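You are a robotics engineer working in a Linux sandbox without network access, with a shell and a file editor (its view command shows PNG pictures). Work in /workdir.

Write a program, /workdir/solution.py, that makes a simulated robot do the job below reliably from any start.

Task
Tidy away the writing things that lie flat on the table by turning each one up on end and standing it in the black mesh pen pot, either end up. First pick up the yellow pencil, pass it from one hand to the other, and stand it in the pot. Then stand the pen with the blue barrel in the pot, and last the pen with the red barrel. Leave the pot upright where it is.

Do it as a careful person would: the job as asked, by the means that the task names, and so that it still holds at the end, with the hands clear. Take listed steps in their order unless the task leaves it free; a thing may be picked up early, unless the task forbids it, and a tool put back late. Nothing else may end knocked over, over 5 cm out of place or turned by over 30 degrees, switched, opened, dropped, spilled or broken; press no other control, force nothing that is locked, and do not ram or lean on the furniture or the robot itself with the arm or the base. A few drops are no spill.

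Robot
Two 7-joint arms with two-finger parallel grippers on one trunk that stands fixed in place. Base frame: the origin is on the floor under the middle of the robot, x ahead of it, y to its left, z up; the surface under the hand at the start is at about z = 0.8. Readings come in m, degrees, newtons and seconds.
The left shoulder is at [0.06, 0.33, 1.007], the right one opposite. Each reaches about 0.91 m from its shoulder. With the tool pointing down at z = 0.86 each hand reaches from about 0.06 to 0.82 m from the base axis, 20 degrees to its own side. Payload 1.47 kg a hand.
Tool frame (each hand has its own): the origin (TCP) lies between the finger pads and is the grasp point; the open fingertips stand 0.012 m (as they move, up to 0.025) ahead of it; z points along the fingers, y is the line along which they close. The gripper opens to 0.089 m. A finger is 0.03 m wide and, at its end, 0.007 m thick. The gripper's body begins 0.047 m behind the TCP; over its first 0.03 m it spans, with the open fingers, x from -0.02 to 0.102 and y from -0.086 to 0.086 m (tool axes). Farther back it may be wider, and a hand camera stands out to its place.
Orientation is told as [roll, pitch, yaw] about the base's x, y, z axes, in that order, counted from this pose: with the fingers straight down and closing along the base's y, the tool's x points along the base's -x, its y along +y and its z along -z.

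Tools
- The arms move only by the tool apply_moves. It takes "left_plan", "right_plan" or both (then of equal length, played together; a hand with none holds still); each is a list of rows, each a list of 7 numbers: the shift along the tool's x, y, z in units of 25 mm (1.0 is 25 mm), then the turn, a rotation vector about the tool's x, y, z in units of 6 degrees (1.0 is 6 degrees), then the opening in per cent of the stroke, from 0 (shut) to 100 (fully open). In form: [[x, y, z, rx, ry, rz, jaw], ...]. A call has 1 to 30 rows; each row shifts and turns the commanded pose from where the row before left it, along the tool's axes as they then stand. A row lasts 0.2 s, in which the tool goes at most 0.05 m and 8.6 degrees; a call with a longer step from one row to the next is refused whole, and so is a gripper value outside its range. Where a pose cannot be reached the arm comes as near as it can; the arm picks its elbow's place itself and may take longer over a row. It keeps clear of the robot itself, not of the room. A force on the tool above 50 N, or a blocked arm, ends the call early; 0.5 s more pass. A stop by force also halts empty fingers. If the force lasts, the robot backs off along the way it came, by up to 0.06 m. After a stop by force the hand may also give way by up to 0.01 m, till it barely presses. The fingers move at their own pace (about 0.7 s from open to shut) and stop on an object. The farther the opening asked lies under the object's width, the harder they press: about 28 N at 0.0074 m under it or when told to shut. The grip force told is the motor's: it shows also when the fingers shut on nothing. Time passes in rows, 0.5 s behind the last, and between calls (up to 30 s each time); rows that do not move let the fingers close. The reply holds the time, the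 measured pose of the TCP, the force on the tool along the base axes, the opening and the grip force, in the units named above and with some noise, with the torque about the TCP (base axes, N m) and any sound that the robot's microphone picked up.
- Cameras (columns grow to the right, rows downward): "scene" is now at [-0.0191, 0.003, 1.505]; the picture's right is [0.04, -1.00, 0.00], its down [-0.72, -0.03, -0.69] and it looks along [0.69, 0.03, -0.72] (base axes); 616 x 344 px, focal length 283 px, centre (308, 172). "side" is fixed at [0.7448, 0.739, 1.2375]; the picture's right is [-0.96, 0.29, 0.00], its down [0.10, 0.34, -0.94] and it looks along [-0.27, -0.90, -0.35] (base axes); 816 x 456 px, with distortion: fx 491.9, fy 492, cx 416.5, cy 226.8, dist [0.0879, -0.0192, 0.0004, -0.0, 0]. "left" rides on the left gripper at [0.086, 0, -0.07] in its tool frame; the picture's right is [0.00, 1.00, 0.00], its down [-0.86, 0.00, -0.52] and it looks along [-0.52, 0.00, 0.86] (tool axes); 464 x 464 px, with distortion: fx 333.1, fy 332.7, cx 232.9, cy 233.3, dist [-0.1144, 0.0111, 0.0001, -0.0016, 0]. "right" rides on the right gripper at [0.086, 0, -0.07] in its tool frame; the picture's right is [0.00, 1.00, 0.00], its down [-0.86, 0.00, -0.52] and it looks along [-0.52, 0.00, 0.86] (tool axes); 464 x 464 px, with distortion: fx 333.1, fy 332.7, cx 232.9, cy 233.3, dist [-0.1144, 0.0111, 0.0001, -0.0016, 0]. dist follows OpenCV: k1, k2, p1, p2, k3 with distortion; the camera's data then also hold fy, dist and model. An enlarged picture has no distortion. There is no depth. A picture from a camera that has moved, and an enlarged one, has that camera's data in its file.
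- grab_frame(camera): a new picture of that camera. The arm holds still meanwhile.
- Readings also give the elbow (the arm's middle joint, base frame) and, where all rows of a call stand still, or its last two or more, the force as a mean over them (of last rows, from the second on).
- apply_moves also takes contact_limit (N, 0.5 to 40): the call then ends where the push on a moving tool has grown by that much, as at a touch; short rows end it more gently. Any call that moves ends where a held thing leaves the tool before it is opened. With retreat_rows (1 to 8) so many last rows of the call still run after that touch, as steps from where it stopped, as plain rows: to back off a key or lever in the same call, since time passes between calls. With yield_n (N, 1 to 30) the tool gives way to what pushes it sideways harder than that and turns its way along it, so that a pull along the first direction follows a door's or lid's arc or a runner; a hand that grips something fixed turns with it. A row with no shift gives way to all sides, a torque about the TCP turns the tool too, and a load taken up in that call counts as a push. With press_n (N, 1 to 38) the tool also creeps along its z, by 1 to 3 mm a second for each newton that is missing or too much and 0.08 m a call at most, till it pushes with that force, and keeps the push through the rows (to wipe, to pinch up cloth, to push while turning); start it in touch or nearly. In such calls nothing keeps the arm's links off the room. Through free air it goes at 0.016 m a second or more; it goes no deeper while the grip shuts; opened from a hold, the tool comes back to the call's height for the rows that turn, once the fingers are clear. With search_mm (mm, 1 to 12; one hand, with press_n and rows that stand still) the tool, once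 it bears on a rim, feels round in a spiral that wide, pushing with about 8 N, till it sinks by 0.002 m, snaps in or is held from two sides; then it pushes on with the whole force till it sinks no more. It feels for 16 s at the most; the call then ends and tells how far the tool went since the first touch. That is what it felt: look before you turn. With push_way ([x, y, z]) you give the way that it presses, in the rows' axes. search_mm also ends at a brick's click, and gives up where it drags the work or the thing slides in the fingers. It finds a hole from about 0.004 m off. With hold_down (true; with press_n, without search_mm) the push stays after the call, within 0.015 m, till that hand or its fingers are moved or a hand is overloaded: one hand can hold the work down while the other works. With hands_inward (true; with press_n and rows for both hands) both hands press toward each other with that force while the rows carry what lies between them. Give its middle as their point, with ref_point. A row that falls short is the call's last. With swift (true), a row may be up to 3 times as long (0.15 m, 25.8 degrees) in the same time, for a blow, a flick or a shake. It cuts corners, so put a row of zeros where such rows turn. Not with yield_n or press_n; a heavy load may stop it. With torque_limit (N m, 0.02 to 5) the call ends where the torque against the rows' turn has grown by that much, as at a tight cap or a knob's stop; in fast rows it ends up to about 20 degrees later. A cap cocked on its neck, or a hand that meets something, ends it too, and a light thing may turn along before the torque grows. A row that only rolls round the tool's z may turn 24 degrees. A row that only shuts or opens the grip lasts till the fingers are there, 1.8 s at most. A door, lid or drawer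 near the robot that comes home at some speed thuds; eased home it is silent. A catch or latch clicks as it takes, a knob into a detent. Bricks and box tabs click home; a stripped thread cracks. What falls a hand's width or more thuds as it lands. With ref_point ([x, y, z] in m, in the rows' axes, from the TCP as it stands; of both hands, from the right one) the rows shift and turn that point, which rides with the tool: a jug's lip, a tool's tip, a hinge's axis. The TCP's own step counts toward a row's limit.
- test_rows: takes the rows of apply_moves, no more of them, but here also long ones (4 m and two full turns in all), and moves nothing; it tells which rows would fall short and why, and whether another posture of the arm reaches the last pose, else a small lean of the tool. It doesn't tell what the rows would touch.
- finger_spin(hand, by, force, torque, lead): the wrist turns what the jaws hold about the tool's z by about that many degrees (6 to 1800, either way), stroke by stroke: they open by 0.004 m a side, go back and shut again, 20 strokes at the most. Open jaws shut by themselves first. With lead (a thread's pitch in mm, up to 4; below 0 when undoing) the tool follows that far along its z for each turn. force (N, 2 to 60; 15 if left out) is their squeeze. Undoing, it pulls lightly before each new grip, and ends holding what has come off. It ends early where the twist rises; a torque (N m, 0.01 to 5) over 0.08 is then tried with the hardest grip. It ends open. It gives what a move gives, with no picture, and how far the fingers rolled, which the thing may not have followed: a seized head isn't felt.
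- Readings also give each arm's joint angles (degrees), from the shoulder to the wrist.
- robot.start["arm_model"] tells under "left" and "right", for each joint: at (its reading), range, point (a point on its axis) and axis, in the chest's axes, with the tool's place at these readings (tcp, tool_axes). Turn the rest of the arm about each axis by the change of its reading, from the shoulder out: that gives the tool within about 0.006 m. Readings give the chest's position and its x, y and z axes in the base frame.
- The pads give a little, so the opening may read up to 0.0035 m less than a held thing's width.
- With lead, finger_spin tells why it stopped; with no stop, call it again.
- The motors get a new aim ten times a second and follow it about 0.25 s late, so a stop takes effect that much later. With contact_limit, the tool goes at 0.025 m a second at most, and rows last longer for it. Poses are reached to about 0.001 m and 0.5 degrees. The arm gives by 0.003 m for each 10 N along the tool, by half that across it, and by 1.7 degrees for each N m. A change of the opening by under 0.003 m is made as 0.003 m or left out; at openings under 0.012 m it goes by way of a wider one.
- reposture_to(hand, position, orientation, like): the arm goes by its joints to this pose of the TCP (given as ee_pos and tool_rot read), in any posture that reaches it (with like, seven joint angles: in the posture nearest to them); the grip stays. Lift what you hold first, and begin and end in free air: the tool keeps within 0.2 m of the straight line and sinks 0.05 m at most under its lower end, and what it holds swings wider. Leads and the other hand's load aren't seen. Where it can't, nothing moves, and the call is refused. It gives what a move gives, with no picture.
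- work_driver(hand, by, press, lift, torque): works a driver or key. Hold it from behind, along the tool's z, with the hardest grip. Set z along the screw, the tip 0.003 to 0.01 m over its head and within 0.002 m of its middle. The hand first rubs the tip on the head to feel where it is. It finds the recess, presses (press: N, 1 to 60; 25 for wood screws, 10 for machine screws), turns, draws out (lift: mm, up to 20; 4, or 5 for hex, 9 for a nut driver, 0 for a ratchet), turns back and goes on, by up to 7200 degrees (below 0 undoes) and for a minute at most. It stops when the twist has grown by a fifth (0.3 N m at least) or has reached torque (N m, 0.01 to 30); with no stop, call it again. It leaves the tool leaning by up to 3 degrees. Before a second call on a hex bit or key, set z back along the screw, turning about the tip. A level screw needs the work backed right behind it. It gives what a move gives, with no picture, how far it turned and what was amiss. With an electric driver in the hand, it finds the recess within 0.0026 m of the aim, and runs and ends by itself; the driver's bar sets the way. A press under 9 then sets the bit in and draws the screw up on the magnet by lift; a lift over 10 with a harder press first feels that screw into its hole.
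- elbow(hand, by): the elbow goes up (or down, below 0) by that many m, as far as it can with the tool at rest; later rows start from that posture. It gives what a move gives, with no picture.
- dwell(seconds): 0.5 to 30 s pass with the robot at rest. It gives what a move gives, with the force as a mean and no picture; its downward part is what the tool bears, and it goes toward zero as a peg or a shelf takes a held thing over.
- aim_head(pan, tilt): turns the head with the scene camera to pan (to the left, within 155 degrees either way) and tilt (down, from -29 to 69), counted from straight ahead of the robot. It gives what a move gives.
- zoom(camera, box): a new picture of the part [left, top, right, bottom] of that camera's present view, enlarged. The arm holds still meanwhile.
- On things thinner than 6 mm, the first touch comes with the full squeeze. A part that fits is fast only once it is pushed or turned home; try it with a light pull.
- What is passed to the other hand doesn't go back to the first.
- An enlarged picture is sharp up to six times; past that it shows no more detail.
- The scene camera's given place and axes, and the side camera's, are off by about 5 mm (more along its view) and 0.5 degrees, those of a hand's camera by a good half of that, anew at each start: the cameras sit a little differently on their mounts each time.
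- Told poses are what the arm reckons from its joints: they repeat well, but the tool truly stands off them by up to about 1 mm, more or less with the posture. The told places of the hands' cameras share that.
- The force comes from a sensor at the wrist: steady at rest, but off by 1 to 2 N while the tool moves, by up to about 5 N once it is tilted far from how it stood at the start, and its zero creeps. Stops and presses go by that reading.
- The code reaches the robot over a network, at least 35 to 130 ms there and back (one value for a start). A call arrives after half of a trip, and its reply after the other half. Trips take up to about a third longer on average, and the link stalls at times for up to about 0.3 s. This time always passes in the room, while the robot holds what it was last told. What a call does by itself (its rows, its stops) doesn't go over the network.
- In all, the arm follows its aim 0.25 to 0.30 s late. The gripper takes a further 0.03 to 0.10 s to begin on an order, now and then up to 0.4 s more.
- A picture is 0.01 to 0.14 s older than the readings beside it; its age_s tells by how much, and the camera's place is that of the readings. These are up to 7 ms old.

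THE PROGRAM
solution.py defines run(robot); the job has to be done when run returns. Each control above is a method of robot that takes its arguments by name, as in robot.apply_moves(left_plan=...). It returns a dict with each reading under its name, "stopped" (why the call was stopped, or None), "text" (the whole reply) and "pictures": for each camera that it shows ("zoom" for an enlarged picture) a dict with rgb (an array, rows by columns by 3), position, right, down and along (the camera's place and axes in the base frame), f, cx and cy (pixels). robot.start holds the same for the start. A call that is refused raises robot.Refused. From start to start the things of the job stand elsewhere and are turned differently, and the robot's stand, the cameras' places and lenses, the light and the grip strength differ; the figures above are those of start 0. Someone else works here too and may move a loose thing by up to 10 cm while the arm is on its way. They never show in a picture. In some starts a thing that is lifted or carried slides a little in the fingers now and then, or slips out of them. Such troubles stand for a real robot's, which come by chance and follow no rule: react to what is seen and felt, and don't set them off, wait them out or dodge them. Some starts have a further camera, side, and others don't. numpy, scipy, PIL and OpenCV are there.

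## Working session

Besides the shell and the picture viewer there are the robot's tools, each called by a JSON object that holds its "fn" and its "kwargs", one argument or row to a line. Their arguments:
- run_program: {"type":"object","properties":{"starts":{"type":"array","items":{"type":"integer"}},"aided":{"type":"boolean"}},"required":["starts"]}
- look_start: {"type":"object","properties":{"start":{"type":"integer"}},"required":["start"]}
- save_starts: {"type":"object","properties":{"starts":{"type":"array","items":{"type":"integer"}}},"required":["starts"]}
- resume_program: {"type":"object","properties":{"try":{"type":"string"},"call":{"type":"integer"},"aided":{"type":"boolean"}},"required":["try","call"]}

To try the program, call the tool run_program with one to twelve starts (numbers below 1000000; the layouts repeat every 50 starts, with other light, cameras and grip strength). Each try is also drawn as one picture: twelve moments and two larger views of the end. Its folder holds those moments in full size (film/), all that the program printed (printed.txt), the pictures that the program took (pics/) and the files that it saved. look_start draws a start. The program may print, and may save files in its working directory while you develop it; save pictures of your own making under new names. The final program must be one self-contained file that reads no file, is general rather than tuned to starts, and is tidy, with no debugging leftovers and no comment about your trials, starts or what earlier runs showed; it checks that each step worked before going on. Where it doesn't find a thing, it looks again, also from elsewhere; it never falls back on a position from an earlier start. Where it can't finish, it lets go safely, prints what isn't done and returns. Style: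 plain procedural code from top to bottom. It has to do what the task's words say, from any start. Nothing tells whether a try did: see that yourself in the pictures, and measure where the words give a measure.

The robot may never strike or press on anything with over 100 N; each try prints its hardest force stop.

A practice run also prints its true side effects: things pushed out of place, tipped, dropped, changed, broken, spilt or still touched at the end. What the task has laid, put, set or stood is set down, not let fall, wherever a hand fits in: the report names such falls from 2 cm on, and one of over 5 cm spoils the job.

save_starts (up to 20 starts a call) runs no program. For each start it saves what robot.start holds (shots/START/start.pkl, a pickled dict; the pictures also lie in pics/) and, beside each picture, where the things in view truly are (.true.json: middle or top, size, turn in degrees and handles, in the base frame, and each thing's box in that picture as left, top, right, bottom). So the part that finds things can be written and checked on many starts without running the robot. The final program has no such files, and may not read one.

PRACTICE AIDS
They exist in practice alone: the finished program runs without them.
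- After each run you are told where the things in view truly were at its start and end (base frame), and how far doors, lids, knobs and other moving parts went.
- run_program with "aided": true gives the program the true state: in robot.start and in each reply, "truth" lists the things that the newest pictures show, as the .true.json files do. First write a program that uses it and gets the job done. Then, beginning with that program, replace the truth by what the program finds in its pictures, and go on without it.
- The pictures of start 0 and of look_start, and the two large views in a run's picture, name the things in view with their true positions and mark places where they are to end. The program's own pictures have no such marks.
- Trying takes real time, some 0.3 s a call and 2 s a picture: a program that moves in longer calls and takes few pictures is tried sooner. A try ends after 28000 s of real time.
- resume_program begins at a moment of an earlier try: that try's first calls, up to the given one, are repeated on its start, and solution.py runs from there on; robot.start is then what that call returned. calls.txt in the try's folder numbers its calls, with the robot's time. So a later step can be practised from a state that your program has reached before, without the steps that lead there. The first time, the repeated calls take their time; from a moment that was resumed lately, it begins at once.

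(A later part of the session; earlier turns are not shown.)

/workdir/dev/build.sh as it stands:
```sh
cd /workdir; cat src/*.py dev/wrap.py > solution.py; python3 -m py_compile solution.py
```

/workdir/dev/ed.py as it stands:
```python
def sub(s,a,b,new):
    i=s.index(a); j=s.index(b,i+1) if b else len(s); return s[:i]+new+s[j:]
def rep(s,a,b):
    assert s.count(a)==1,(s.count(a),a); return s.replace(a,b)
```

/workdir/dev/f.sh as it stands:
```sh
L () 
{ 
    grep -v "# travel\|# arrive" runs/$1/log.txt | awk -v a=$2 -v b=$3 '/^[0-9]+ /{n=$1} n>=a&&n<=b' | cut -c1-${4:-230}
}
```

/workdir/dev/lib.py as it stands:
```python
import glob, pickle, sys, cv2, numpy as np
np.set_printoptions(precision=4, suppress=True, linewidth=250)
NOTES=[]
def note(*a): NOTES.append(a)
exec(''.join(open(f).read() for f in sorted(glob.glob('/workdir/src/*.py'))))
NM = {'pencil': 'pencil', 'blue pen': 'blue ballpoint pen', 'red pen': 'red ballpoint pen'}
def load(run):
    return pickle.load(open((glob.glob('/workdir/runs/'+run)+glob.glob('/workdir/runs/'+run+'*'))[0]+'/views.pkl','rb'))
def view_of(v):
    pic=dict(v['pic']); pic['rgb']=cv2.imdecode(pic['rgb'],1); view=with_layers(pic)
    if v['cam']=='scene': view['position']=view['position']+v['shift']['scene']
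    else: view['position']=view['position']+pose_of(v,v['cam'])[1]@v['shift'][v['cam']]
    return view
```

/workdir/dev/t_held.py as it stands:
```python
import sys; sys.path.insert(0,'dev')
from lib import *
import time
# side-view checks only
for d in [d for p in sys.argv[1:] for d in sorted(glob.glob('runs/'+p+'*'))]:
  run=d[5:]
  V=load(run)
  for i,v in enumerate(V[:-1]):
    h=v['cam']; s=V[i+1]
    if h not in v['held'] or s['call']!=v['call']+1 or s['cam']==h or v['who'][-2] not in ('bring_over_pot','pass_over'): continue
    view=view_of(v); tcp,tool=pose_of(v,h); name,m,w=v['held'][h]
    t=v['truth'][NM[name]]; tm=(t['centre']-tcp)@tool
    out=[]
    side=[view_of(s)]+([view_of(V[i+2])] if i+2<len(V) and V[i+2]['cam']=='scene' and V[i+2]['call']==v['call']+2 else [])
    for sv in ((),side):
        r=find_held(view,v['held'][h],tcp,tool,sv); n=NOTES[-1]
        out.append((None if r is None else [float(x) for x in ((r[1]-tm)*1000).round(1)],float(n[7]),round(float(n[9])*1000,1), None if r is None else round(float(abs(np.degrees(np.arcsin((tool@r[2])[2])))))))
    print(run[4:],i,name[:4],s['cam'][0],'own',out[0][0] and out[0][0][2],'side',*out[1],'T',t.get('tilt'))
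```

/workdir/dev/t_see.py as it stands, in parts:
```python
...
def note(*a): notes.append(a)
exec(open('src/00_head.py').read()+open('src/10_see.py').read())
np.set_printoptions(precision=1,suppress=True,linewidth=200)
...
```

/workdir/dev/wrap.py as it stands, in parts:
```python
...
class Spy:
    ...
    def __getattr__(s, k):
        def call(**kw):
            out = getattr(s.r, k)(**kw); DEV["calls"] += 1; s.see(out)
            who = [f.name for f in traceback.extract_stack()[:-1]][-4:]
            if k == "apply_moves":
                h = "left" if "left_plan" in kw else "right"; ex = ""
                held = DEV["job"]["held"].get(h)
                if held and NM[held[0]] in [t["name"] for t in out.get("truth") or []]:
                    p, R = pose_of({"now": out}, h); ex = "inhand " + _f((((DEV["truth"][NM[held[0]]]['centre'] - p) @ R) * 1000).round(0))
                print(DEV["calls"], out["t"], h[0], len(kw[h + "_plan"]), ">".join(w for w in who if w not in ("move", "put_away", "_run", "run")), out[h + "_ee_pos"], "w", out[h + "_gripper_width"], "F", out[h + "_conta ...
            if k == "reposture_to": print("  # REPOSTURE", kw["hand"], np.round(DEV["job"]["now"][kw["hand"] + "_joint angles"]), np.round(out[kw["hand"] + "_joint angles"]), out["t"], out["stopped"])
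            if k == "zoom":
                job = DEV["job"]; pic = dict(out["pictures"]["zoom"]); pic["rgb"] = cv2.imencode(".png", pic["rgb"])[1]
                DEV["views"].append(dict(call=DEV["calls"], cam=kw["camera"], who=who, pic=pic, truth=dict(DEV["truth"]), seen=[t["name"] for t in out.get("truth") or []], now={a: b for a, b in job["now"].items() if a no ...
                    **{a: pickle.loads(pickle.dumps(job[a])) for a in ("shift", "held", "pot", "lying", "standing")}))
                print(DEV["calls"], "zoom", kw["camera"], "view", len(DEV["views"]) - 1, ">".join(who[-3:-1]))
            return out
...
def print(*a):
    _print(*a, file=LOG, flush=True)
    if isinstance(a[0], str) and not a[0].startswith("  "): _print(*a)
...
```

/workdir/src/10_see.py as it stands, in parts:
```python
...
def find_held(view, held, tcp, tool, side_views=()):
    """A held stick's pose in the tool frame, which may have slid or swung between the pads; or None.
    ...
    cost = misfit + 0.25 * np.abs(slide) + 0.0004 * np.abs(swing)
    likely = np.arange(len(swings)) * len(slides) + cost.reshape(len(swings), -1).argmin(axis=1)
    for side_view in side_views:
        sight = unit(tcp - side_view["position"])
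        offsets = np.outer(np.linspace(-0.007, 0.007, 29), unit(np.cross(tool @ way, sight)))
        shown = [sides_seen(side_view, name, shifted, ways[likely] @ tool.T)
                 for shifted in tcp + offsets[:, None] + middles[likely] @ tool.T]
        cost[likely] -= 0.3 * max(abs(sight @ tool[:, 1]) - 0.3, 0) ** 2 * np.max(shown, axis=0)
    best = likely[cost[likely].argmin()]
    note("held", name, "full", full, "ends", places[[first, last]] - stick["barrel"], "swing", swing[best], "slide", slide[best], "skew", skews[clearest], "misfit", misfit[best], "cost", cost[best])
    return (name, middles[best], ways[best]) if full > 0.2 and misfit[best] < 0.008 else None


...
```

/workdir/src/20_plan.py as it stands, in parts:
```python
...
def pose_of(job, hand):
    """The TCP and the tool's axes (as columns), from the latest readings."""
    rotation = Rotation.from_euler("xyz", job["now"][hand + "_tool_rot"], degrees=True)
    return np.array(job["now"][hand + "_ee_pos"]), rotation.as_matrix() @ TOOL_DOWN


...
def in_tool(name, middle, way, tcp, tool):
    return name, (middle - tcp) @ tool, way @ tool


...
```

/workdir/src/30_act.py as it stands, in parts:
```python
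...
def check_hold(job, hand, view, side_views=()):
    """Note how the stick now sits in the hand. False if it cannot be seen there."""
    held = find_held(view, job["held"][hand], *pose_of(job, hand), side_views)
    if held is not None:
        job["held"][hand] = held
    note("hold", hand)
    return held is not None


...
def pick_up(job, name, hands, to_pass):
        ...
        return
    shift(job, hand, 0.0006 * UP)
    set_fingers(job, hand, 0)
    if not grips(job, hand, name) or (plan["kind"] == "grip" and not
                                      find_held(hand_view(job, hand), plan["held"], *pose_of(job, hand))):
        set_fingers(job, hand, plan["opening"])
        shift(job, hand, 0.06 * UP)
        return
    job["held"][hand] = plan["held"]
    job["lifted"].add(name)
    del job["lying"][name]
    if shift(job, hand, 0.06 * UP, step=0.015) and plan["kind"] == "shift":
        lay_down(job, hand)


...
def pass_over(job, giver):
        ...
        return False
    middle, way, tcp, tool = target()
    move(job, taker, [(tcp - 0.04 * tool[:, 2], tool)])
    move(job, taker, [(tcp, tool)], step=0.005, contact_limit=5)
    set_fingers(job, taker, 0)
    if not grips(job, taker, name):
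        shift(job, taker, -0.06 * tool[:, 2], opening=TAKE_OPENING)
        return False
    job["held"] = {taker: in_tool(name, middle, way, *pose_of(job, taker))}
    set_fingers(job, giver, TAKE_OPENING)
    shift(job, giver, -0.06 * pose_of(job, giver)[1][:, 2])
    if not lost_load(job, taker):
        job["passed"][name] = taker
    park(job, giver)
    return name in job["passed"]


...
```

View /workdir/dev/g.png

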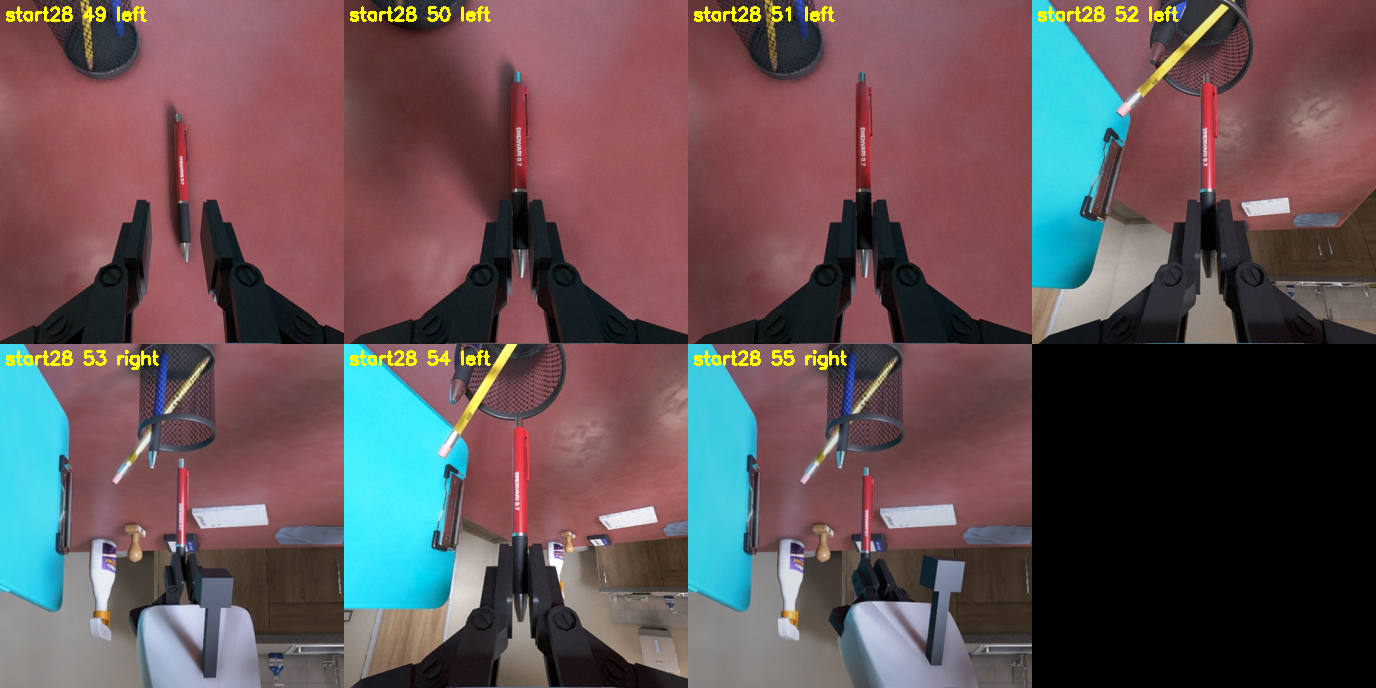

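```bash
cd /workdir && grep "# held red" runs/016_start28/log.txt | cut -c1-200; cat > /tmp/b.py <<'EOF'
import sys; sys.path.insert(0,'dev')
from lib import *
import lib
src=open('src/10_see.py').read().replace("    best = likely[cost[likely].argmin()]\n","    best = likely[cost[likely].argmin()]\n    DBG.update(locals())\n")
lib.DBG={}; exec(src,lib.__dict__)
for a in sys.argv[1:]:
    run,i=a.split(':'); i=int(i); V=load(run); v=V[i]; h=v['cam']
    held=v['held'].get(h) or V[i+1]['held'][h]
    lib.find_held(view_of(v),held,*pose_of(v,h)); D=lib.DBG
    print(a, (held[1]*1000).round(1), (((v['truth'][NM[held[0]]]['centre']-pose_of(v,h)[0])@pose_of(v,h)[1])*1000).round(1), ' '.join('%d'%(10*x) for x in np.nan_to_num(D['colour'][130:340:3])))
EOF
python3 /tmp/b.py 016_start28:50 016_start28:51 016_start28:52; grep -h "# held" runs/01[2-6]*/log.txt | grep -v "cost -" | awk '{for(i=1;i<=NF;i++) if($i=="swing") s=$(i+1); if (s>3||s<-3) print}' | cut -c1-150 | head -20
```

```text
  # held red pen full 1 ends [0.008 -0.001] swing -6.5 slide -0.0005 skew 0.01 misfit 0.0003 cost 0.0031 
  # held red pen full 1 ends [0.0105 -0.001] swing -8.5 slide -0.0005 skew 0.01 misfit 0.0004 cost 0.0039 
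  # held red pen full 1 ends [-0.012 -0.001] swing 3.5 slide -0.0055 skew -0.025 misfit 0.0021 cost -0.1124 
  # held red pen full 0.9814 ends [-0.0015 0.0045] swing 1.25 slide 0.0005 skew -0.025 misfit 0.0017 cost -0.123 
016_start28:50 [17.5 -0.  50.5] [17.7  0.9 50.9] 0 0 0 0 0 0 0 0 0 1 3 4 2 2 5 1 5 6 6 7 8 9 9 9 9 9 9 8 9 9 9 10 9 8 8 5 9 8 10 10 10 10 10 10 10 10 10 10 10 10 10 10 10 10 10 10 10 10 10 0 0 0 0 0 0 0 0 0 0 0
016_start28:51 [17.5 -0.  50.5] [17.7  0.2 51.2] 0 0 0 0 0 0 0 0 0 1 3 3 0 0 3 1 8 9 9 9 10 10 9 9 9 9 9 9 10 10 10 10 10 10 10 5 9 10 10 10 10 10 10 10 10 10 10 10 10 10 10 10 10 10 10 10 10 10 10 0 0 0 0 0 0 0 0 0 0 0
016_start28:52 [13.2 -0.4 54.8] [17.8  0.8 51.5] 2 5 6 8 9 9 9 9 9 8 8 9 9 9 9 10 10 10 10 10 10 10 10 10 10 10 10 10 10 9 8 7 9 8 9 8 8 8 8 8 8 8 7 7 9 6 8 8 6 10 10 10 10 10 10 10 10 10 10 2 0 0 0 0 0 0 0 0 0 0
  # held blue pen full 0.8937 ends [0.0165 -0.001] swing -17 slide -0.0005 skew -0.01 misfit 0.0002 
  # held pencil full 0.997 ends [0 -0.012] swing -10 slide 0 skew 0.025 misfit 0.0002 
  # held blue pen full 0.9124 ends [0.013 -0.0025] swing -17.25 slide 0 skew -0.01 misfit 0.0005 cost 0.0074 
  # held pencil full 0.9974 ends [0 -0.007] swing -3.5 slide 0 skew -0.005 misfit 0.0001 cost 0.0015 
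  # held pencil full 1 ends [0 -0.0175] swing -8.5 slide -0.0005 skew 0 misfit 0.0002 cost 0.0037 
  # held red pen full 1 ends [0.008 -0.001] swing -6.5 slide -0.0005 skew 0.01 misfit 0.0003 cost 0.0031 
  # held red pen full 1 ends [0.0105 -0.001] swing -8.5 slide -0.0005 skew 0.01 misfit 0.0004 cost 0.0039 
  # held pencil full 0.9962 ends [-0.0025 -0.009] swing -3.25 slide -0.0025 skew 0 misfit 0.0001 cost 0.002 
```

```bash
cd /workdir && python3 - <<'EOF'
import sys; sys.path.insert(0,'dev')
from ed import *
s=open('src/30_act.py').read()
s=rep(s,'find_held(view, job["held"][hand], *pose_of(job, hand), side_views)','find_held(view, job["as gripped"], *pose_of(job, hand), side_views)')
s=rep(s,'    job["held"][hand] = plan["held"]\n','    job["held"][hand] = job["as gripped"] = plan["held"]\n')
s=rep(s,'''    job["held"] = {taker: in_tool(name, middle, way, *pose_of(job, taker))}\n''','''    job["as gripped"] = in_tool(name, middle, way, *pose_of(job, taker))
    job["held"] = {taker: job["as gripped"]}\n''')
open('src/30_act.py','w').write(s)
s=open('dev/wrap.py').read()
s=rep(s,'''pickle.dumps(job[a])) for a in ("shift",''','''pickle.dumps(job.get(a))) for a in ("as gripped", "shift",''')
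open('dev/wrap.py','w').write(s)
s=open('dev/t_held.py').read()
s=rep(s,"r=find_held(view,v['held'][h],","r=find_held(view,v.get('as gripped') or v['held'][h],")
open('dev/t_held.py','w').write(s)
EOF
bash dev/build.sh
```

```text
(no output)
```

{"fn": "run_program", "kwargs": {
  "starts": [79,34,35,36,37,38,39],
  "aided": true
}}

```text
start 79: the program ran to its end; ended at 440 s after 157 calls; force stops 0; side effects: none; picture: runs/017_start79/film.png
truly, at the start (base frame, m): pencil middle [0.521, 0.292, 0.804], turned -17.0 degrees; pen pot middle [0.666, 0.103, 0.849], turned 85.0 degrees; blue ballpoint pen middle [0.699, -0.068, 0.805], turned -61.0 degrees; red ballpoint pen middle [0.518, -0.11, 0.805], turned 175.0 degrees; teal clipboard latch middle [0.776, -0.048, 1.063], turned to -0.0 degrees (shut 0.0, open 30.0); red pen button middle [0.588, -0.114, 0.805], slid to -0.0 (shut 0.0, open 0.005); teal clipboard clip middle [0.76, 0.097, 0.941], turned to -0.0 degrees (shut 0.0, open 50.0)
truly, at the end (base frame, m): pencil middle [0.681, 0.101, 0.874], turned 175.0 degrees; pen pot middle [0.666, 0.103, 0.849], turned 85.0 degrees; blue ballpoint pen middle [0.699, -0.068, 0.805], turned -61.0 degrees; red ballpoint pen middle [0.518, -0.11, 0.805], turned 175.0 degrees; visit form middle [0.445, -0.442, 0.8], its own corners [[0.309, -0.329, 0.8], [0.302, -0.545, 0.801], [0.581, -0.555, 0.8], [0.588, -0.339, 0.8]], 100% lying open; lab request pad middle [0.547, 0.615, 0.805], turned -84.0 degrees; charging dock middle [0.695, -0.65, 0.823], turned -90.0 degrees; teal clipboard clip middle [0.76, 0.097, 0.941], turned to -0.0 degrees (shut 0.0, open 50.0); rubber stamp middle [0.752, 0.685, 0.839], turned -82.0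 degrees
truly, parts that move: teal clipboard latch turns from 0 (shut) to 30 (open) degrees: -0 at the start, -0 to -0 on the way, -0 at the end; red pen button slides from 0 (shut) to 5 (open) mm: -0 at the start, -0 to -0 on the way, -0 at the end; teal clipboard clip turns from 0 (shut) to 50 (open) degrees: -0 at the start, -0 to -0 on the way, -0 at the end; teal clipboard lid turns from 0 (shut) to 110 (open) degrees: 91.1 at the start, 91.1 to 91.1 on the way, 91.1 at the end; blue pen button slides from 0 (shut) to 5 (open) mm: -0 at the start, -0 to -0 on the way, -0 at the end; black pen button slides from 0 (shut) to 5 (open) mm: -0 at the start, -0 to -0 on the way, -0 at the end; teal clipboard pen flap turns from 0 (shut) to 91 (open) degrees: -0 at the start, -0 to -0 on the way, -0 at the end; left top drawer slides from 0 (shut) to 420 (open) mm: 0 at the start, 0 to 0 on the way, 0 at the end
Cannot go on: the blue pen would not go into the pot.
Not in the pot: blue pen, red pen

start 34: the program ran to its end; ended at 326 s after 157 calls; force stops 0; side effects: none; picture: runs/017_start34/film.png
truly, at the start (base frame, m): pencil middle [0.468, 0.27, 0.804], turned 168.0 degrees; pen pot middle [0.599, -0.002, 0.849], turned 148.0 degrees; blue ballpoint pen middle [0.543, -0.207, 0.805], turned -30.0 degrees; red ballpoint pen middle [0.418, -0.088, 0.805], turned -115.0 degrees; blue pen button middle [0.482, -0.173, 0.805], slid to -0.0 (shut 0.0, open 0.005); red pen button middle [0.446, -0.025, 0.805], slid to -0.0 (shut 0.0, open 0.005); teal clipboard latch middle [0.776, -0.098, 1.063], turned to -0.0 degrees (shut 0.0, open 30.0)
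truly, at the end (base frame, m): pencil middle [0.615, -0.003, 0.875], turned -178.0 degrees; pen pot middle [0.599, -0.002, 0.849], turned 148.0 degrees; blue ballpoint pen middle [0.61, -0.028, 0.869], turned 111.0 degrees; red ballpoint pen middle [0.617, 0.02, 0.869], turned -143.0 degrees; visit form middle [0.445, -0.492, 0.8], its own corners [[0.309, -0.379, 0.8], [0.302, -0.595, 0.801], [0.581, -0.605, 0.8], [0.588, -0.389, 0.8]], 100% lying open; lab request pad middle [0.457, 0.565, 0.805], turned -84.0 degrees; rubber stamp middle [0.662, 0.635, 0.839], turned -82.0 degrees; teal clipboard latch middle [0.776, -0.098, 1.063], turned to -0.0 degrees (shut 0.0, open 30.0); surface cleaner bottle trigger middle [0.753, 0.796, 0.98], turned to -0.0 degrees (shut 0.0, open 20.0)
truly, parts that move: blue pen button slides from 0 (shut) to 5 (open) mm: -0 at the start, -0 to -0 on the way, -0 at the end; red pen button slides from 0 (shut) to 5 (open) mm: -0 at the start, -0 to -0 on the way, -0 at the end; teal clipboard latch turns from 0 (shut) to 30 (open) degrees: -0 at the start, -0 to -0 on the way, -0 at the end; teal clipboard clip turns from 0 (shut) to 50 (open) degrees: -0 at the start, -0 to -0 on the way, -0 at the end; surface cleaner bottle trigger turns from 0 (shut) to 20 (open) degrees: -0 at the start, -0 to -0 on the way, -0 at the end; teal clipboard lid turns from 0 (shut) to 110 (open) degrees: 91.1 at the start, 91.1 to 91.1 on the way, 91.1 at the end; left top drawer slides from 0 (shut) to 420 (open) mm: 0 at the start, 0 to 0 on the way, 0 at the end; teal clipboard pen flap turns from 0 (shut) to 91 (open) degrees: -0 at the start, -0 to -0 on the way, -0 at the end
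The pencil slipped out of the right hand.
All three stand in the pot.

start 35: the program ran to its end; ended at 257 s after 129 calls; force stops 0; side effects: none; picture: runs/017_start35/film.png
truly, at the start (base frame, m): pencil middle [0.515, 0.195, 0.804], turned 112.0 degrees; pen pot middle [0.672, 0.051, 0.849], turned -152.0 degrees; blue ballpoint pen middle [0.525, -0.041, 0.805], turned 96.0 degrees; red ballpoint pen middle [0.446, -0.004, 0.805], turned -108.0 degrees; red pen button middle [0.466, 0.062, 0.805], slid to -0.0 (shut 0.0, open 0.005); blue pen button middle [0.533, -0.111, 0.805], slid to -0.0 (shut 0.0, open 0.005)
truly, at the end (base frame, m): pencil middle [0.688, 0.052, 0.876], turned -2.0 degrees; pen pot middle [0.672, 0.051, 0.849], turned -152.0 degrees; blue ballpoint pen middle [0.684, 0.078, 0.878], turned 63.0 degrees; red ballpoint pen middle [0.671, 0.023, 0.869], turned 80.0 degrees; visit form middle [0.495, -0.442, 0.8], its own corners [[0.359, -0.329, 0.8], [0.352, -0.545, 0.801], [0.631, -0.555, 0.8], [0.638, -0.339, 0.8]], 100% lying open; lab request pad middle [0.475, 0.586, 0.805], turned -84.0 degrees; rubber stamp middle [0.68, 0.656, 0.839], turned -82.0 degrees; charging dock middle [0.745, -0.65, 0.823], turned -90.0 degrees
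truly, parts that move: red pen button slides from 0 (shut) to 5 (open) mm: -0 at the start, -0 to -0 on the way, -0 at the end; blue pen button slides from 0 (shut) to 5 (open) mm: -0 at the start, -0 to -0 on the way, -0 at the end; teal clipboard clip turns from 0 (shut) to 50 (open) degrees: -0 at the start, -0 to -0 on the way, -0 at the end; surface cleaner bottle trigger turns from 0 (shut) to 20 (open) degrees: -0 at the start, -0 to -0 on the way, -0 at the end; teal clipboard latch turns from 0 (shut) to 30 (open) degrees: -0 at the start, -0 to -0 on the way, -0 at the end; teal clipboard lid turns from 0 (shut) to 110 (open) degrees: 91.1 at the start, 91.1 to 91.1 on the way, 91.1 at the end; black pen button slides from 0 (shut) to 5 (open) mm: -0 at the start, -0 to -0 on the way, -0 at the end; teal clipboard pen flap turns from 0 (shut) to 91 (open) degrees: -0 at the start, -0 to -0 on the way, -0 at the end
The pencil slipped out of the right hand.
All three stand in the pot.

start 36: the program ran to its end; ended at 200 s after 90 calls; force stops 0; side effects: none; picture: runs/017_start36/film.png
truly, at the start (base frame, m): pencil middle [0.735, 0.214, 0.804], turned 47.0 degrees; pen pot middle [0.728, -0.018, 0.849], turned -71.0 degrees; blue ballpoint pen middle [0.748, -0.127, 0.805], turned -6.0 degrees; red ballpoint pen middle [0.585, -0.052, 0.805], turned 118.0 degrees
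truly, at the end (base frame, m): pencil middle [0.745, -0.021, 0.876], turned -29.0 degrees; pen pot middle [0.728, -0.018, 0.849], turned -71.0 degrees; blue ballpoint pen middle [0.748, -0.127, 0.805], turned -6.0 degrees; red ballpoint pen middle [0.585, -0.052, 0.805], turned 118.0 degrees; visit form middle [0.495, -0.442, 0.8], its own corners [[0.359, -0.329, 0.8], [0.352, -0.545, 0.801], [0.631, -0.555, 0.8], [0.638, -0.339, 0.8]], 100% lying open; lab request pad middle [0.587, 0.615, 0.805], turned -84.0 degrees; charging dock middle [0.745, -0.65, 0.823], turned -90.0 degrees
truly, parts that move: teal clipboard latch turns from 0 (shut) to 30 (open) degrees: -0 at the start, -0 to -0 on the way, -0 at the end; teal clipboard lid turns from 0 (shut) to 110 (open) degrees: 91.1 at the start, 91 to 91.1 on the way, 91 at the end; teal clipboard clip turns from 0 (shut) to 50 (open) degrees: -0 at the start, -0 to -0 on the way, -0 at the end; blue pen button slides from 0 (shut) to 5 (open) mm: -0 at the start, -0 to -0 on the way, -0 at the end; red pen button slides from 0 (shut) to 5 (open) mm: -0 at the start, -0 to -0 on the way, -0 at the end; black pen button slides from 0 (shut) to 5 (open) mm: -0 at the start, -0 to -0 on the way, -0 at the end; teal clipboard pen flap turns from 0 (shut) to 91 (open) degrees: -0 at the start, -0 to -0 on the way, -0 at the end
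The pencil slipped out of the right hand.
Cannot go on: the blue pen was not found.
Not in the pot: blue pen, red pen

start 37: the program ran to its end; ended at 348 s after 155 calls; force stops 0; side effects: none; picture: runs/017_start37/film.png
truly, at the start (base frame, m): pencil middle [0.508, 0.004, 0.804], turned -76.0 degrees; pen pot middle [0.66, 0.046, 0.849], turned 157.0 degrees; blue ballpoint pen middle [0.763, -0.085, 0.805], turned -57.0 degrees; red ballpoint pen middle [0.608, -0.167, 0.805], turned 97.0 degrees
truly, at the end (base frame, m): pencil middle [0.69, 0.046, 0.888], turned 7.0 degrees; pen pot middle [0.66, 0.046, 0.849], turned 157.0 degrees; blue ballpoint pen middle [0.681, 0.037, 0.875], turned -26.0 degrees; red ballpoint pen middle [0.645, 0.019, 0.875], turned -82.0 degrees; visit form middle [0.495, -0.492, 0.8], its own corners [[0.359, -0.379, 0.8], [0.352, -0.595, 0.801], [0.631, -0.605, 0.8], [0.638, -0.389, 0.8]], 100% lying open; lab request pad middle [0.535, 0.565, 0.805], turned -84.0 degrees; rubber stamp middle [0.74, 0.635, 0.839], turned -82.0 degrees; teal clipboard latch middle [0.826, -0.098, 1.063], turned to -0.0 degrees (shut 0.0, open 30.0)
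truly, parts that move: teal clipboard clip turns from 0 (shut) to 50 (open) degrees: -0 at the start, -0 to -0 on the way, -0 at the end; teal clipboard latch turns from 0 (shut) to 30 (open) degrees: -0 at the start, -0 to -0 on the way, -0 at the end; red pen button slides from 0 (shut) to 5 (open) mm: -0 at the start, -0 to -0 on the way, -0 at the end; teal clipboard lid turns from 0 (shut) to 110 (open) degrees: 91.1 at the start, 91.1 to 91.1 on the way, 91.1 at the end; blue pen button slides from 0 (shut) to 5 (open) mm: -0 at the start, -0 to -0 on the way, -0 at the end; teal clipboard pen flap turns from 0 (shut) to 91 (open) degrees: -0 at the start, -0 to -0 on the way, -0 at the end
All three stand in the pot.

start 38: the program ran to its end; ended at 278 s after 131 calls; force stops 0; side effects: none; picture: runs/017_start38/film.png
truly, at the start (base frame, m): pencil middle [0.55, 0.364, 0.804], turned -127.0 degrees; pen pot middle [0.669, 0.043, 0.849], turned 147.0 degrees; blue ballpoint pen middle [0.501, -0.169, 0.805], turned -31.0 degrees; red ballpoint pen middle [0.453, -0.102, 0.805], turned -2.0 degrees; red pen button middle [0.383, -0.101, 0.805], slid to -0.0 (shut 0.0, open 0.005); blue pen button middle [0.441, -0.134, 0.805], slid to -0.0 (shut 0.0, open 0.005); teal clipboard latch middle [0.776, -0.048, 1.063], turned to -0.0 degrees (shut 0.0, open 30.0)
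truly, at the end (base frame, m): pencil middle [0.682, 0.056, 0.876], turned -170.0 degrees; pen pot middle [0.669, 0.043, 0.849], turned 147.0 degrees; blue ballpoint pen middle [0.671, 0.04, 0.858], turned -160.0 degrees; red ballpoint pen middle [0.685, 0.016, 0.875], turned -47.0 degrees; visit form middle [0.445, -0.442, 0.8], its own corners [[0.309, -0.329, 0.8], [0.302, -0.545, 0.801], [0.581, -0.555, 0.8], [0.588, -0.339, 0.8]], 100% lying open; rubber stamp middle [0.63, 0.65, 0.839], turned -82.0 degrees; lab request pad middle [0.425, 0.58, 0.805], turned -84.0 degrees; charging dock middle [0.695, -0.65, 0.823], turned -90.0 degrees; surface cleaner bottle trigger middle [0.721, 0.81, 0.98], turned to -0.0 degrees (shut 0.0, open 20.0); teal clipboard clip middle [0.76, 0.097, 0.941], turned to -0.0 degrees (shut 0.0, open 50.0); teal clipboard latch middle [0.776, -0.048, 1.063], turned to -0.0 degrees (shut 0.0, open 30.0)
truly, parts that move: red pen button slides from 0 (shut) to 5 (open) mm: -0 at the start, -0 to -0 on the way, -0 at the end; blue pen button slides from 0 (shut) to 5 (open) mm: -0 at the start, -0 to -0 on the way, -0 at the end; teal clipboard latch turns from 0 (shut) to 30 (open) degrees: -0 at the start, -0 to -0 on the way, -0 at the end; teal clipboard clip turns from 0 (shut) to 50 (open) degrees: -0 at the start, -0 to -0 on the way, -0 at the end; surface cleaner bottle trigger turns from 0 (shut) to 20 (open) degrees: -0 at the start, -0 to -0 on the way, -0 at the end; teal clipboard lid turns from 0 (shut) to 110 (open) degrees: 91.1 at the start, 91.1 to 91.1 on the way, 91.1 at the end; black pen button slides from 0 (shut) to 5 (open) mm: -0 at the start, -0 to -0 on the way, -0 at the end; teal clipboard pen flap turns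 from 0 (shut) to 91 (open) degrees: -0 at the start, -0 to -0 on the way, -0 at the end
The left arm keeps its posture: it found no way there; nothing moved
All three stand in the pot.

start 39: the program ran to its end; ended at 262 s after 123 calls; force stops 0; side effects: none; picture: runs/017_start39/film.png
truly, at the start (base frame, m): pencil middle [0.608, 0.131, 0.804], turned -106.0 degrees; pen pot middle [0.763, -0.056, 0.849], turned 90.0 degrees; blue ballpoint pen middle [0.661, -0.155, 0.805], turned -47.0 degrees; red ballpoint pen middle [0.538, -0.121, 0.805], turned 31.0 degrees; red pen button middle [0.479, -0.157, 0.805], slid to -0.0 (shut 0.0, open 0.005)
truly, at the end (base frame, m): pencil middle [0.789, -0.071, 0.887], turned -32.0 degrees; pen pot middle [0.763, -0.056, 0.849], turned 90.0 degrees; blue ballpoint pen middle [0.778, -0.033, 0.868], turned -141.0 degrees; red ballpoint pen middle [0.764, -0.085, 0.869], turned 112.0 degrees; visit form middle [0.545, -0.442, 0.8], its own corners [[0.409, -0.329, 0.8], [0.402, -0.545, 0.801], [0.681, -0.555, 0.8], [0.688, -0.339, 0.8]], 100% lying open; lab request pad middle [0.582, 0.615, 0.805], turned -84.0 degrees; charging dock middle [0.795, -0.65, 0.823], turned -90.0 degrees; lined note sheet middle [0.54, -0.702, 0.8], its own corners [[0.395, -0.602, 0.801], [0.406, -0.817, 0.8], [0.685, -0.803, 0.8], [0.674, -0.587, 0.8]], 100% lying open
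truly, parts that move: red pen button slides from 0 (shut) to 5 (open) mm: -0 at the start, -0 to -0 on the way, -0 at the end; teal clipboard latch turns from 0 (shut) to 30 (open) degrees: -0 at the start, -0 to -0 on the way, -0 at the end; teal clipboard lid turns from 0 (shut) to 110 (open) degrees: 91.1 at the start, 91.1 to 91.1 on the way, 91.1 at the end; teal clipboard clip turns from 0 (shut) to 50 (open) degrees: -0 at the start, -0 to -0 on the way, -0 at the end; blue pen button slides from 0 (shut) to 5 (open) mm: -0 at the start, -0 to -0 on the way, -0 at the end; teal clipboard pen flap turns from 0 (shut) to 91 (open) degrees: -0 at the start, -0 to -0 on the way, -0 at the end; black pen button slides from 0 (shut) to 5 (open) mm: -0 at the start, -0 to -0 on the way, -0 at the end
All three stand in the pot.
```

```bash
cd /workdir && python3 dev/brief.py 017
```

```text
017_start34 P:gripR6 P:gripR5 pass2 STOP32:pass_over:the held thing |slipP right hand. P:gripL1 P:gripL0 P:gripL0 MOVED:pencil[0. P:gripL0 P:gripL0 P:gripL0 pass1 st1 st0 rel7 B:gripR2 B:gripR1 st5 st5 st4 rel6 R:gripL1 R:gripL0 st5 SLID(-3.25,0) st4 rel8 |OK
017_start35 P:gripR1 P:gripR0 pass1 STOP31:pass_over:the held thing |slipP right hand. P:gripR0 P:gripR0 pass1 st1 st0 rel6 B:gripL1 B:gripL0 st5 st5 rel15 R:gripL1 R:gripL0 st6 st4 rel12 |OK
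017_start36 P:gripL1 P:gripL0 pass1 st2 STOP43:bring_over_pot:the held thing |slipP right hand. MISS(0.0009,0.2236,123.7) MISS(0.001,0.283,125.9) REPO |Cannot go on: the blue pen was not found. |Not in the pot: blue pen, red pen
017_start37 P:gripR1 P:gripR0 pass1 SLID(0,4) st1 st0 rel9 B:rakeR2 B:rakeR2 B:rakeR1 B:rakeR2 B:rakeR1 B:rakeR2 B:rakeR1 B:rakeR2 B:rakeR1 B:rakeR1 MOVED:bluebal B:gripR5 TIGHT(-0.0086,inf) B:gripR4 st6 st5 rel15 R:gripR2 R:gripR1 st6 st5 rel12 |OK
017_start38 P:gripL1 P:gripL0 pass1 MISS(0.0018,0.3181,121.5) |The left arm keeps its posture: it found no way there; nothing moved MISS(0.0011,0.332,124.3) MISS(0.0009,0.3341,132.1) REPO st2 st0 rel10 B:gripR3 B:gripR3 st7 st6 rel14 R:gripL1 R:gripL1 st6 st6 rel13 |OK
017_start39 P:gripL1 P:gripL0 pass1 st2 st1 rel8 B:gripR1 B:gripR0 st5 st4 rel7 R:gripL2 R:gripL1 st7 st6 rel13 |OK
017_start79 P:gripL6 P:gripL6 pass1 st1 st0 rel9 B:gripL8 TIGHT(0.0009,inf) B:gripL7 B:gripL7 B:gripL7 B:gripL7 B:gripL7 B:gripL7 B:gripL7 B:gripL7 B:gripL7 B:gripL7 B:gripL7 B:gripL7 B:gripL7 B:gripL7 B:gripL7 B:gripL7 B:gripL7 B:gripL7 B:gripL7 B:gripL7 B:gripL7 B:gripL7 B:gripL7 B:gripL7 B:gripL7 B:gripL7 B:gripL7 B:gripL7 B:gripL7 |Cannot go on: the blue pen would not go into the pot. |Not in the pot: blue pen, red pen
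```

```bash
cd /workdir && . dev/f.sh; L 017_start79 55 64 170 | head -30; echo; L 017_start36 40 95 150 | grep -v "route\|# lying red\|# pot" | tail -42
```

```text
55 zoom right view 18 put_away>look_into_pot
56 zoom left view 19 put_away>look_into_pot
57 zoom scene view 20 put_away>look_into_pot
  # pot [0.6659 0.1032] 0.9597 err [-0.1 0.2]
  # pot [0.666 0.1031] 0.944 err [0 0.1]
  # pot [0.6649 0.1037] 1.158 err [-1.1 0.7]
  # standing pencil [-0.0357 0.0027 0.0302 -0.0033] 0.5787 {'centre': [0.681, 0.101, 0.874], 'yaw': 175.0, 'tilt': 54}
  # standing pencil [-0.0357 0.0028 0.0314 -0.0034] 0.7258 {'centre': [0.681, 0.101, 0.874], 'yaw': 175.0, 'tilt': 54}
58 zoom scene view 21 <genexpr>>table_views
  # lying blue pen [0.7038 -0.0706 5.346] 0.329 err [4.8 -2.6 7.3]
  # lying red pen [0.5204 -0.1102 3.042] 0.8053 err [2.4 -0.2 -0.7]
59 zoom scene view 22 <genexpr>>table_views
60 zoom scene view 23 <genexpr>>table_views
  # lying blue pen [0.7035 -0.07 5.343] 0.3297 err [4.5 -2 7.1]
  # lying red pen [0.5191 -0.1101 3.034] 0.7575 err [1.1 -0.1 -1.2]
61 zoom scene view 24 <genexpr>>table_views
  # lying red pen [0.5201 -0.11 3.037] 0.7037 err [2.1 -0 -1]
62 zoom scene view 25 <genexpr>>table_views
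63 zoom scene view 26 <genexpr>>table_views
  # lying red pen [0.5199 -0.1102 3.045] 0.7342 err [1.9 -0.2 -0.6]
64 144.6 r 29 park>travel>route [0.5763, -0.4409, 1.1697] w 0.0887 F [-0.3, -0.2, 0.1] q [0, 27, -49, 64, 61, 119, 69]   

  # standing pencil [-0.0215 0.0205 0.0268 -0.0085] 0.5113 {'centre': [0.745, -0.021, 0.876], 'yaw': -29.0, 'tilt': 104}
48 zoom scene view 16 <genexpr>>table_views
  # lying blue pen [0.9561 -0.0512 2.907] 0.226 err [208.1 75.8 172.6]
49 zoom scene view 17 <genexpr>>table_views
50 zoom scene view 18 <genexpr>>table_views
  # lying blue pen [0.7504 -0.1264 6.306] 0.204 err [2.4 0.6 7.3]
51 zoom scene view 19 <genexpr>>table_views
52 zoom scene view 20 <genexpr>>table_views
53 zoom scene view 21 <genexpr>>table_views
56 zoom scene view 22 <genexpr>>table_views
  # lying blue pen [0.7485 -0.1235 -0.02] 0.2259 err [0.5 3.5 4.9]
57 zoom scene view 23 <genexpr>>table_views
58 zoom scene view 24 <genexpr>>table_views
  # lying blue pen [0.7493 -0.1238 -0.0224] 0.2392 err [1.3 3.2 4.7]
59 zoom scene view 25 <genexpr>>table_views
60 zoom scene view 26 <genexpr>>table_views
61 zoom scene view 27 <genexpr>>table_views
63 zoom right view 28 <genexpr>>table_views
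  # lying blue pen [0.6914 -0.1174 3.002] 0.1574 err [-56.6 9.6 178]
65 zoom right view 29 <genexpr>>table_views
  # lying blue pen [0.7439 -0.1226 6.201] 0.3343 err [-4.1 4.4 1.3]
67 zoom right view 30 <genexpr>>table_views
  # lying blue pen [0.7659 -0.1266 0.0797] 0.2949 err [17.9 0.4 10.6]
69 zoom right view 31 <genexpr>>table_views
  # REPOSTURE right [ 131.   53. -133.  136.   23.   60.   26.] [ 24. -32.  -6. 135. -32.  64.  70.] 157.2 None
74 zoom left view 32 <genexpr>>table_views
76 zoom left view 33 <genexpr>>table_views
  # lying blue pen [0.7441 -0.1236 6.194] 0.3019 err [-3.9 3.4 0.9]
78 zoom left view 34 <genexpr>>table_views
80 zoom left view 35 <genexpr>>table_views
82 zoom left view 36 locate>look_into_pot
83 zoom right view 37 locate>look_into_pot
84 zoom scene view 38 locate>look_into_pot
  # standing pencil [-0.0262 0.0218 0.0312 -0.0099] 0.6862 {'centre': [0.745, -0.021, 0.876], 'yaw': -29.0, 'tilt': 104}
  # standing pencil [-0.0282 0.0223 0.0315 -0.0096] 0.5471 {'centre': [0.745, -0.021, 0.876], 'yaw': -29.0, 'tilt': 104}
87 zoom right view 39 locate>look_into_pot
88 zoom left view 40 locate>look_into_pot
89 zoom scene view 41 locate>look_into_pot
  # standing pencil [-0.0272 0.0215 0.0287 -0.009] 0.607 {'centre': [0.745, -0.021, 0.876], 'yaw': -29.0, 'tilt': 104}
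  # standing pencil [-0.0195 0.0192 0.028 -0.0088] 0.5005 {'centre': [0.745, -0.021, 0.876], 'yaw': -29.0, 'tilt': 104}
Cannot go on: the blue pen was not found.
Not in the pot: blue pen, red pen
```

```bash
cd /workdir && . dev/f.sh; L 017_start79 65 72 170 | head -24; cat dev/layer.py; python3 dev/layer.py "blue pen" 017_start36:24:29:33 017_start79:21:28:29
```

```text
65 zoom scene view 27 <genexpr>>table_views
  # lying blue pen [0.6976 -0.0671 5.226] 0.6071 err [-1.4 0.9 0.4]
  # lying red pen [0.5204 -0.1102 3.042] 0.811 err [2.4 -0.2 -0.7]
  # pick blue pen left grip 8.234 (1 25 4 0 0.018) 
66 157.0 l 30 pick_up>travel>route [0.5214, 0.043, 0.9296] w 0.0295 F [-0.7, -0.6, 0.5] q [61, 6, -32, 124, 23, 33, -21]   
67 160.2 l 13 pick_up>travel>route [0.6738, -0.0271, 0.8892] w 0.0295 F [-0.7, -0.2, 0.2] q [46, 39, -23, 86, 38, 39, -57]   
68 zoom left view 28 put_away>pick_up
  # lying blue pen [0.701 -0.0655 5.283] 0.3776 err [2 2.5 3.7]
69 zoom scene view 29 <genexpr>>table_views
  # lying blue pen [0.6975 -0.067 5.226] 0.6206 err [-1.5 1 0.4]
  # lying red pen [0.5203 -0.1101 3.045] 0.8244 err [2.3 -0.1 -0.6]
  # pick blue pen left grip 7.27 (1 25 4 0 0.018) 
70 169.5 l 11 pick_up>travel>route [0.6726, -0.0272, 0.8909] w 0.0295 F [-0.6, -0.5, 0.3] q [46, 38, -23, 86, 38, 39, -57]   
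71 zoom left view 30 put_away>pick_up
  # lying blue pen [0.7018 -0.0656 5.291] 0.3278 err [2.8 2.4 4.1]
72 zoom scene view 31 <genexpr>>table_views
  # lying blue pen [0.6975 -0.067 5.226] 0.6222 err [-1.5 1 0.4]
  # lying red pen [0.5203 -0.1101 3.045] 0.8239 err [2.3 -0.1 -0.6]
  # pick blue pen left grip 7.273 (1 25 4 0 0.018) 
import sys; sys.path.insert(0,'dev')
from lib import *
ims=[]
for a in sys.argv[2:]:
    run,*ids=a.split(':'); V=load(run)
    for i in map(int,ids):
        w=view_of(V[i]); l=np.repeat((np.clip(w[sys.argv[1]]/1.5,0,1)*255).astype('u1')[...,None],3,2)
        im=np.vstack([w['rgb'],l]); k=600/im.shape[0]; ims.append(cv2.resize(im,None,fx=k,fy=k,interpolation=cv2.INTER_AREA))
cv2.imwrite('dev/g.png',np.hstack(ims)[...,::-1])
```

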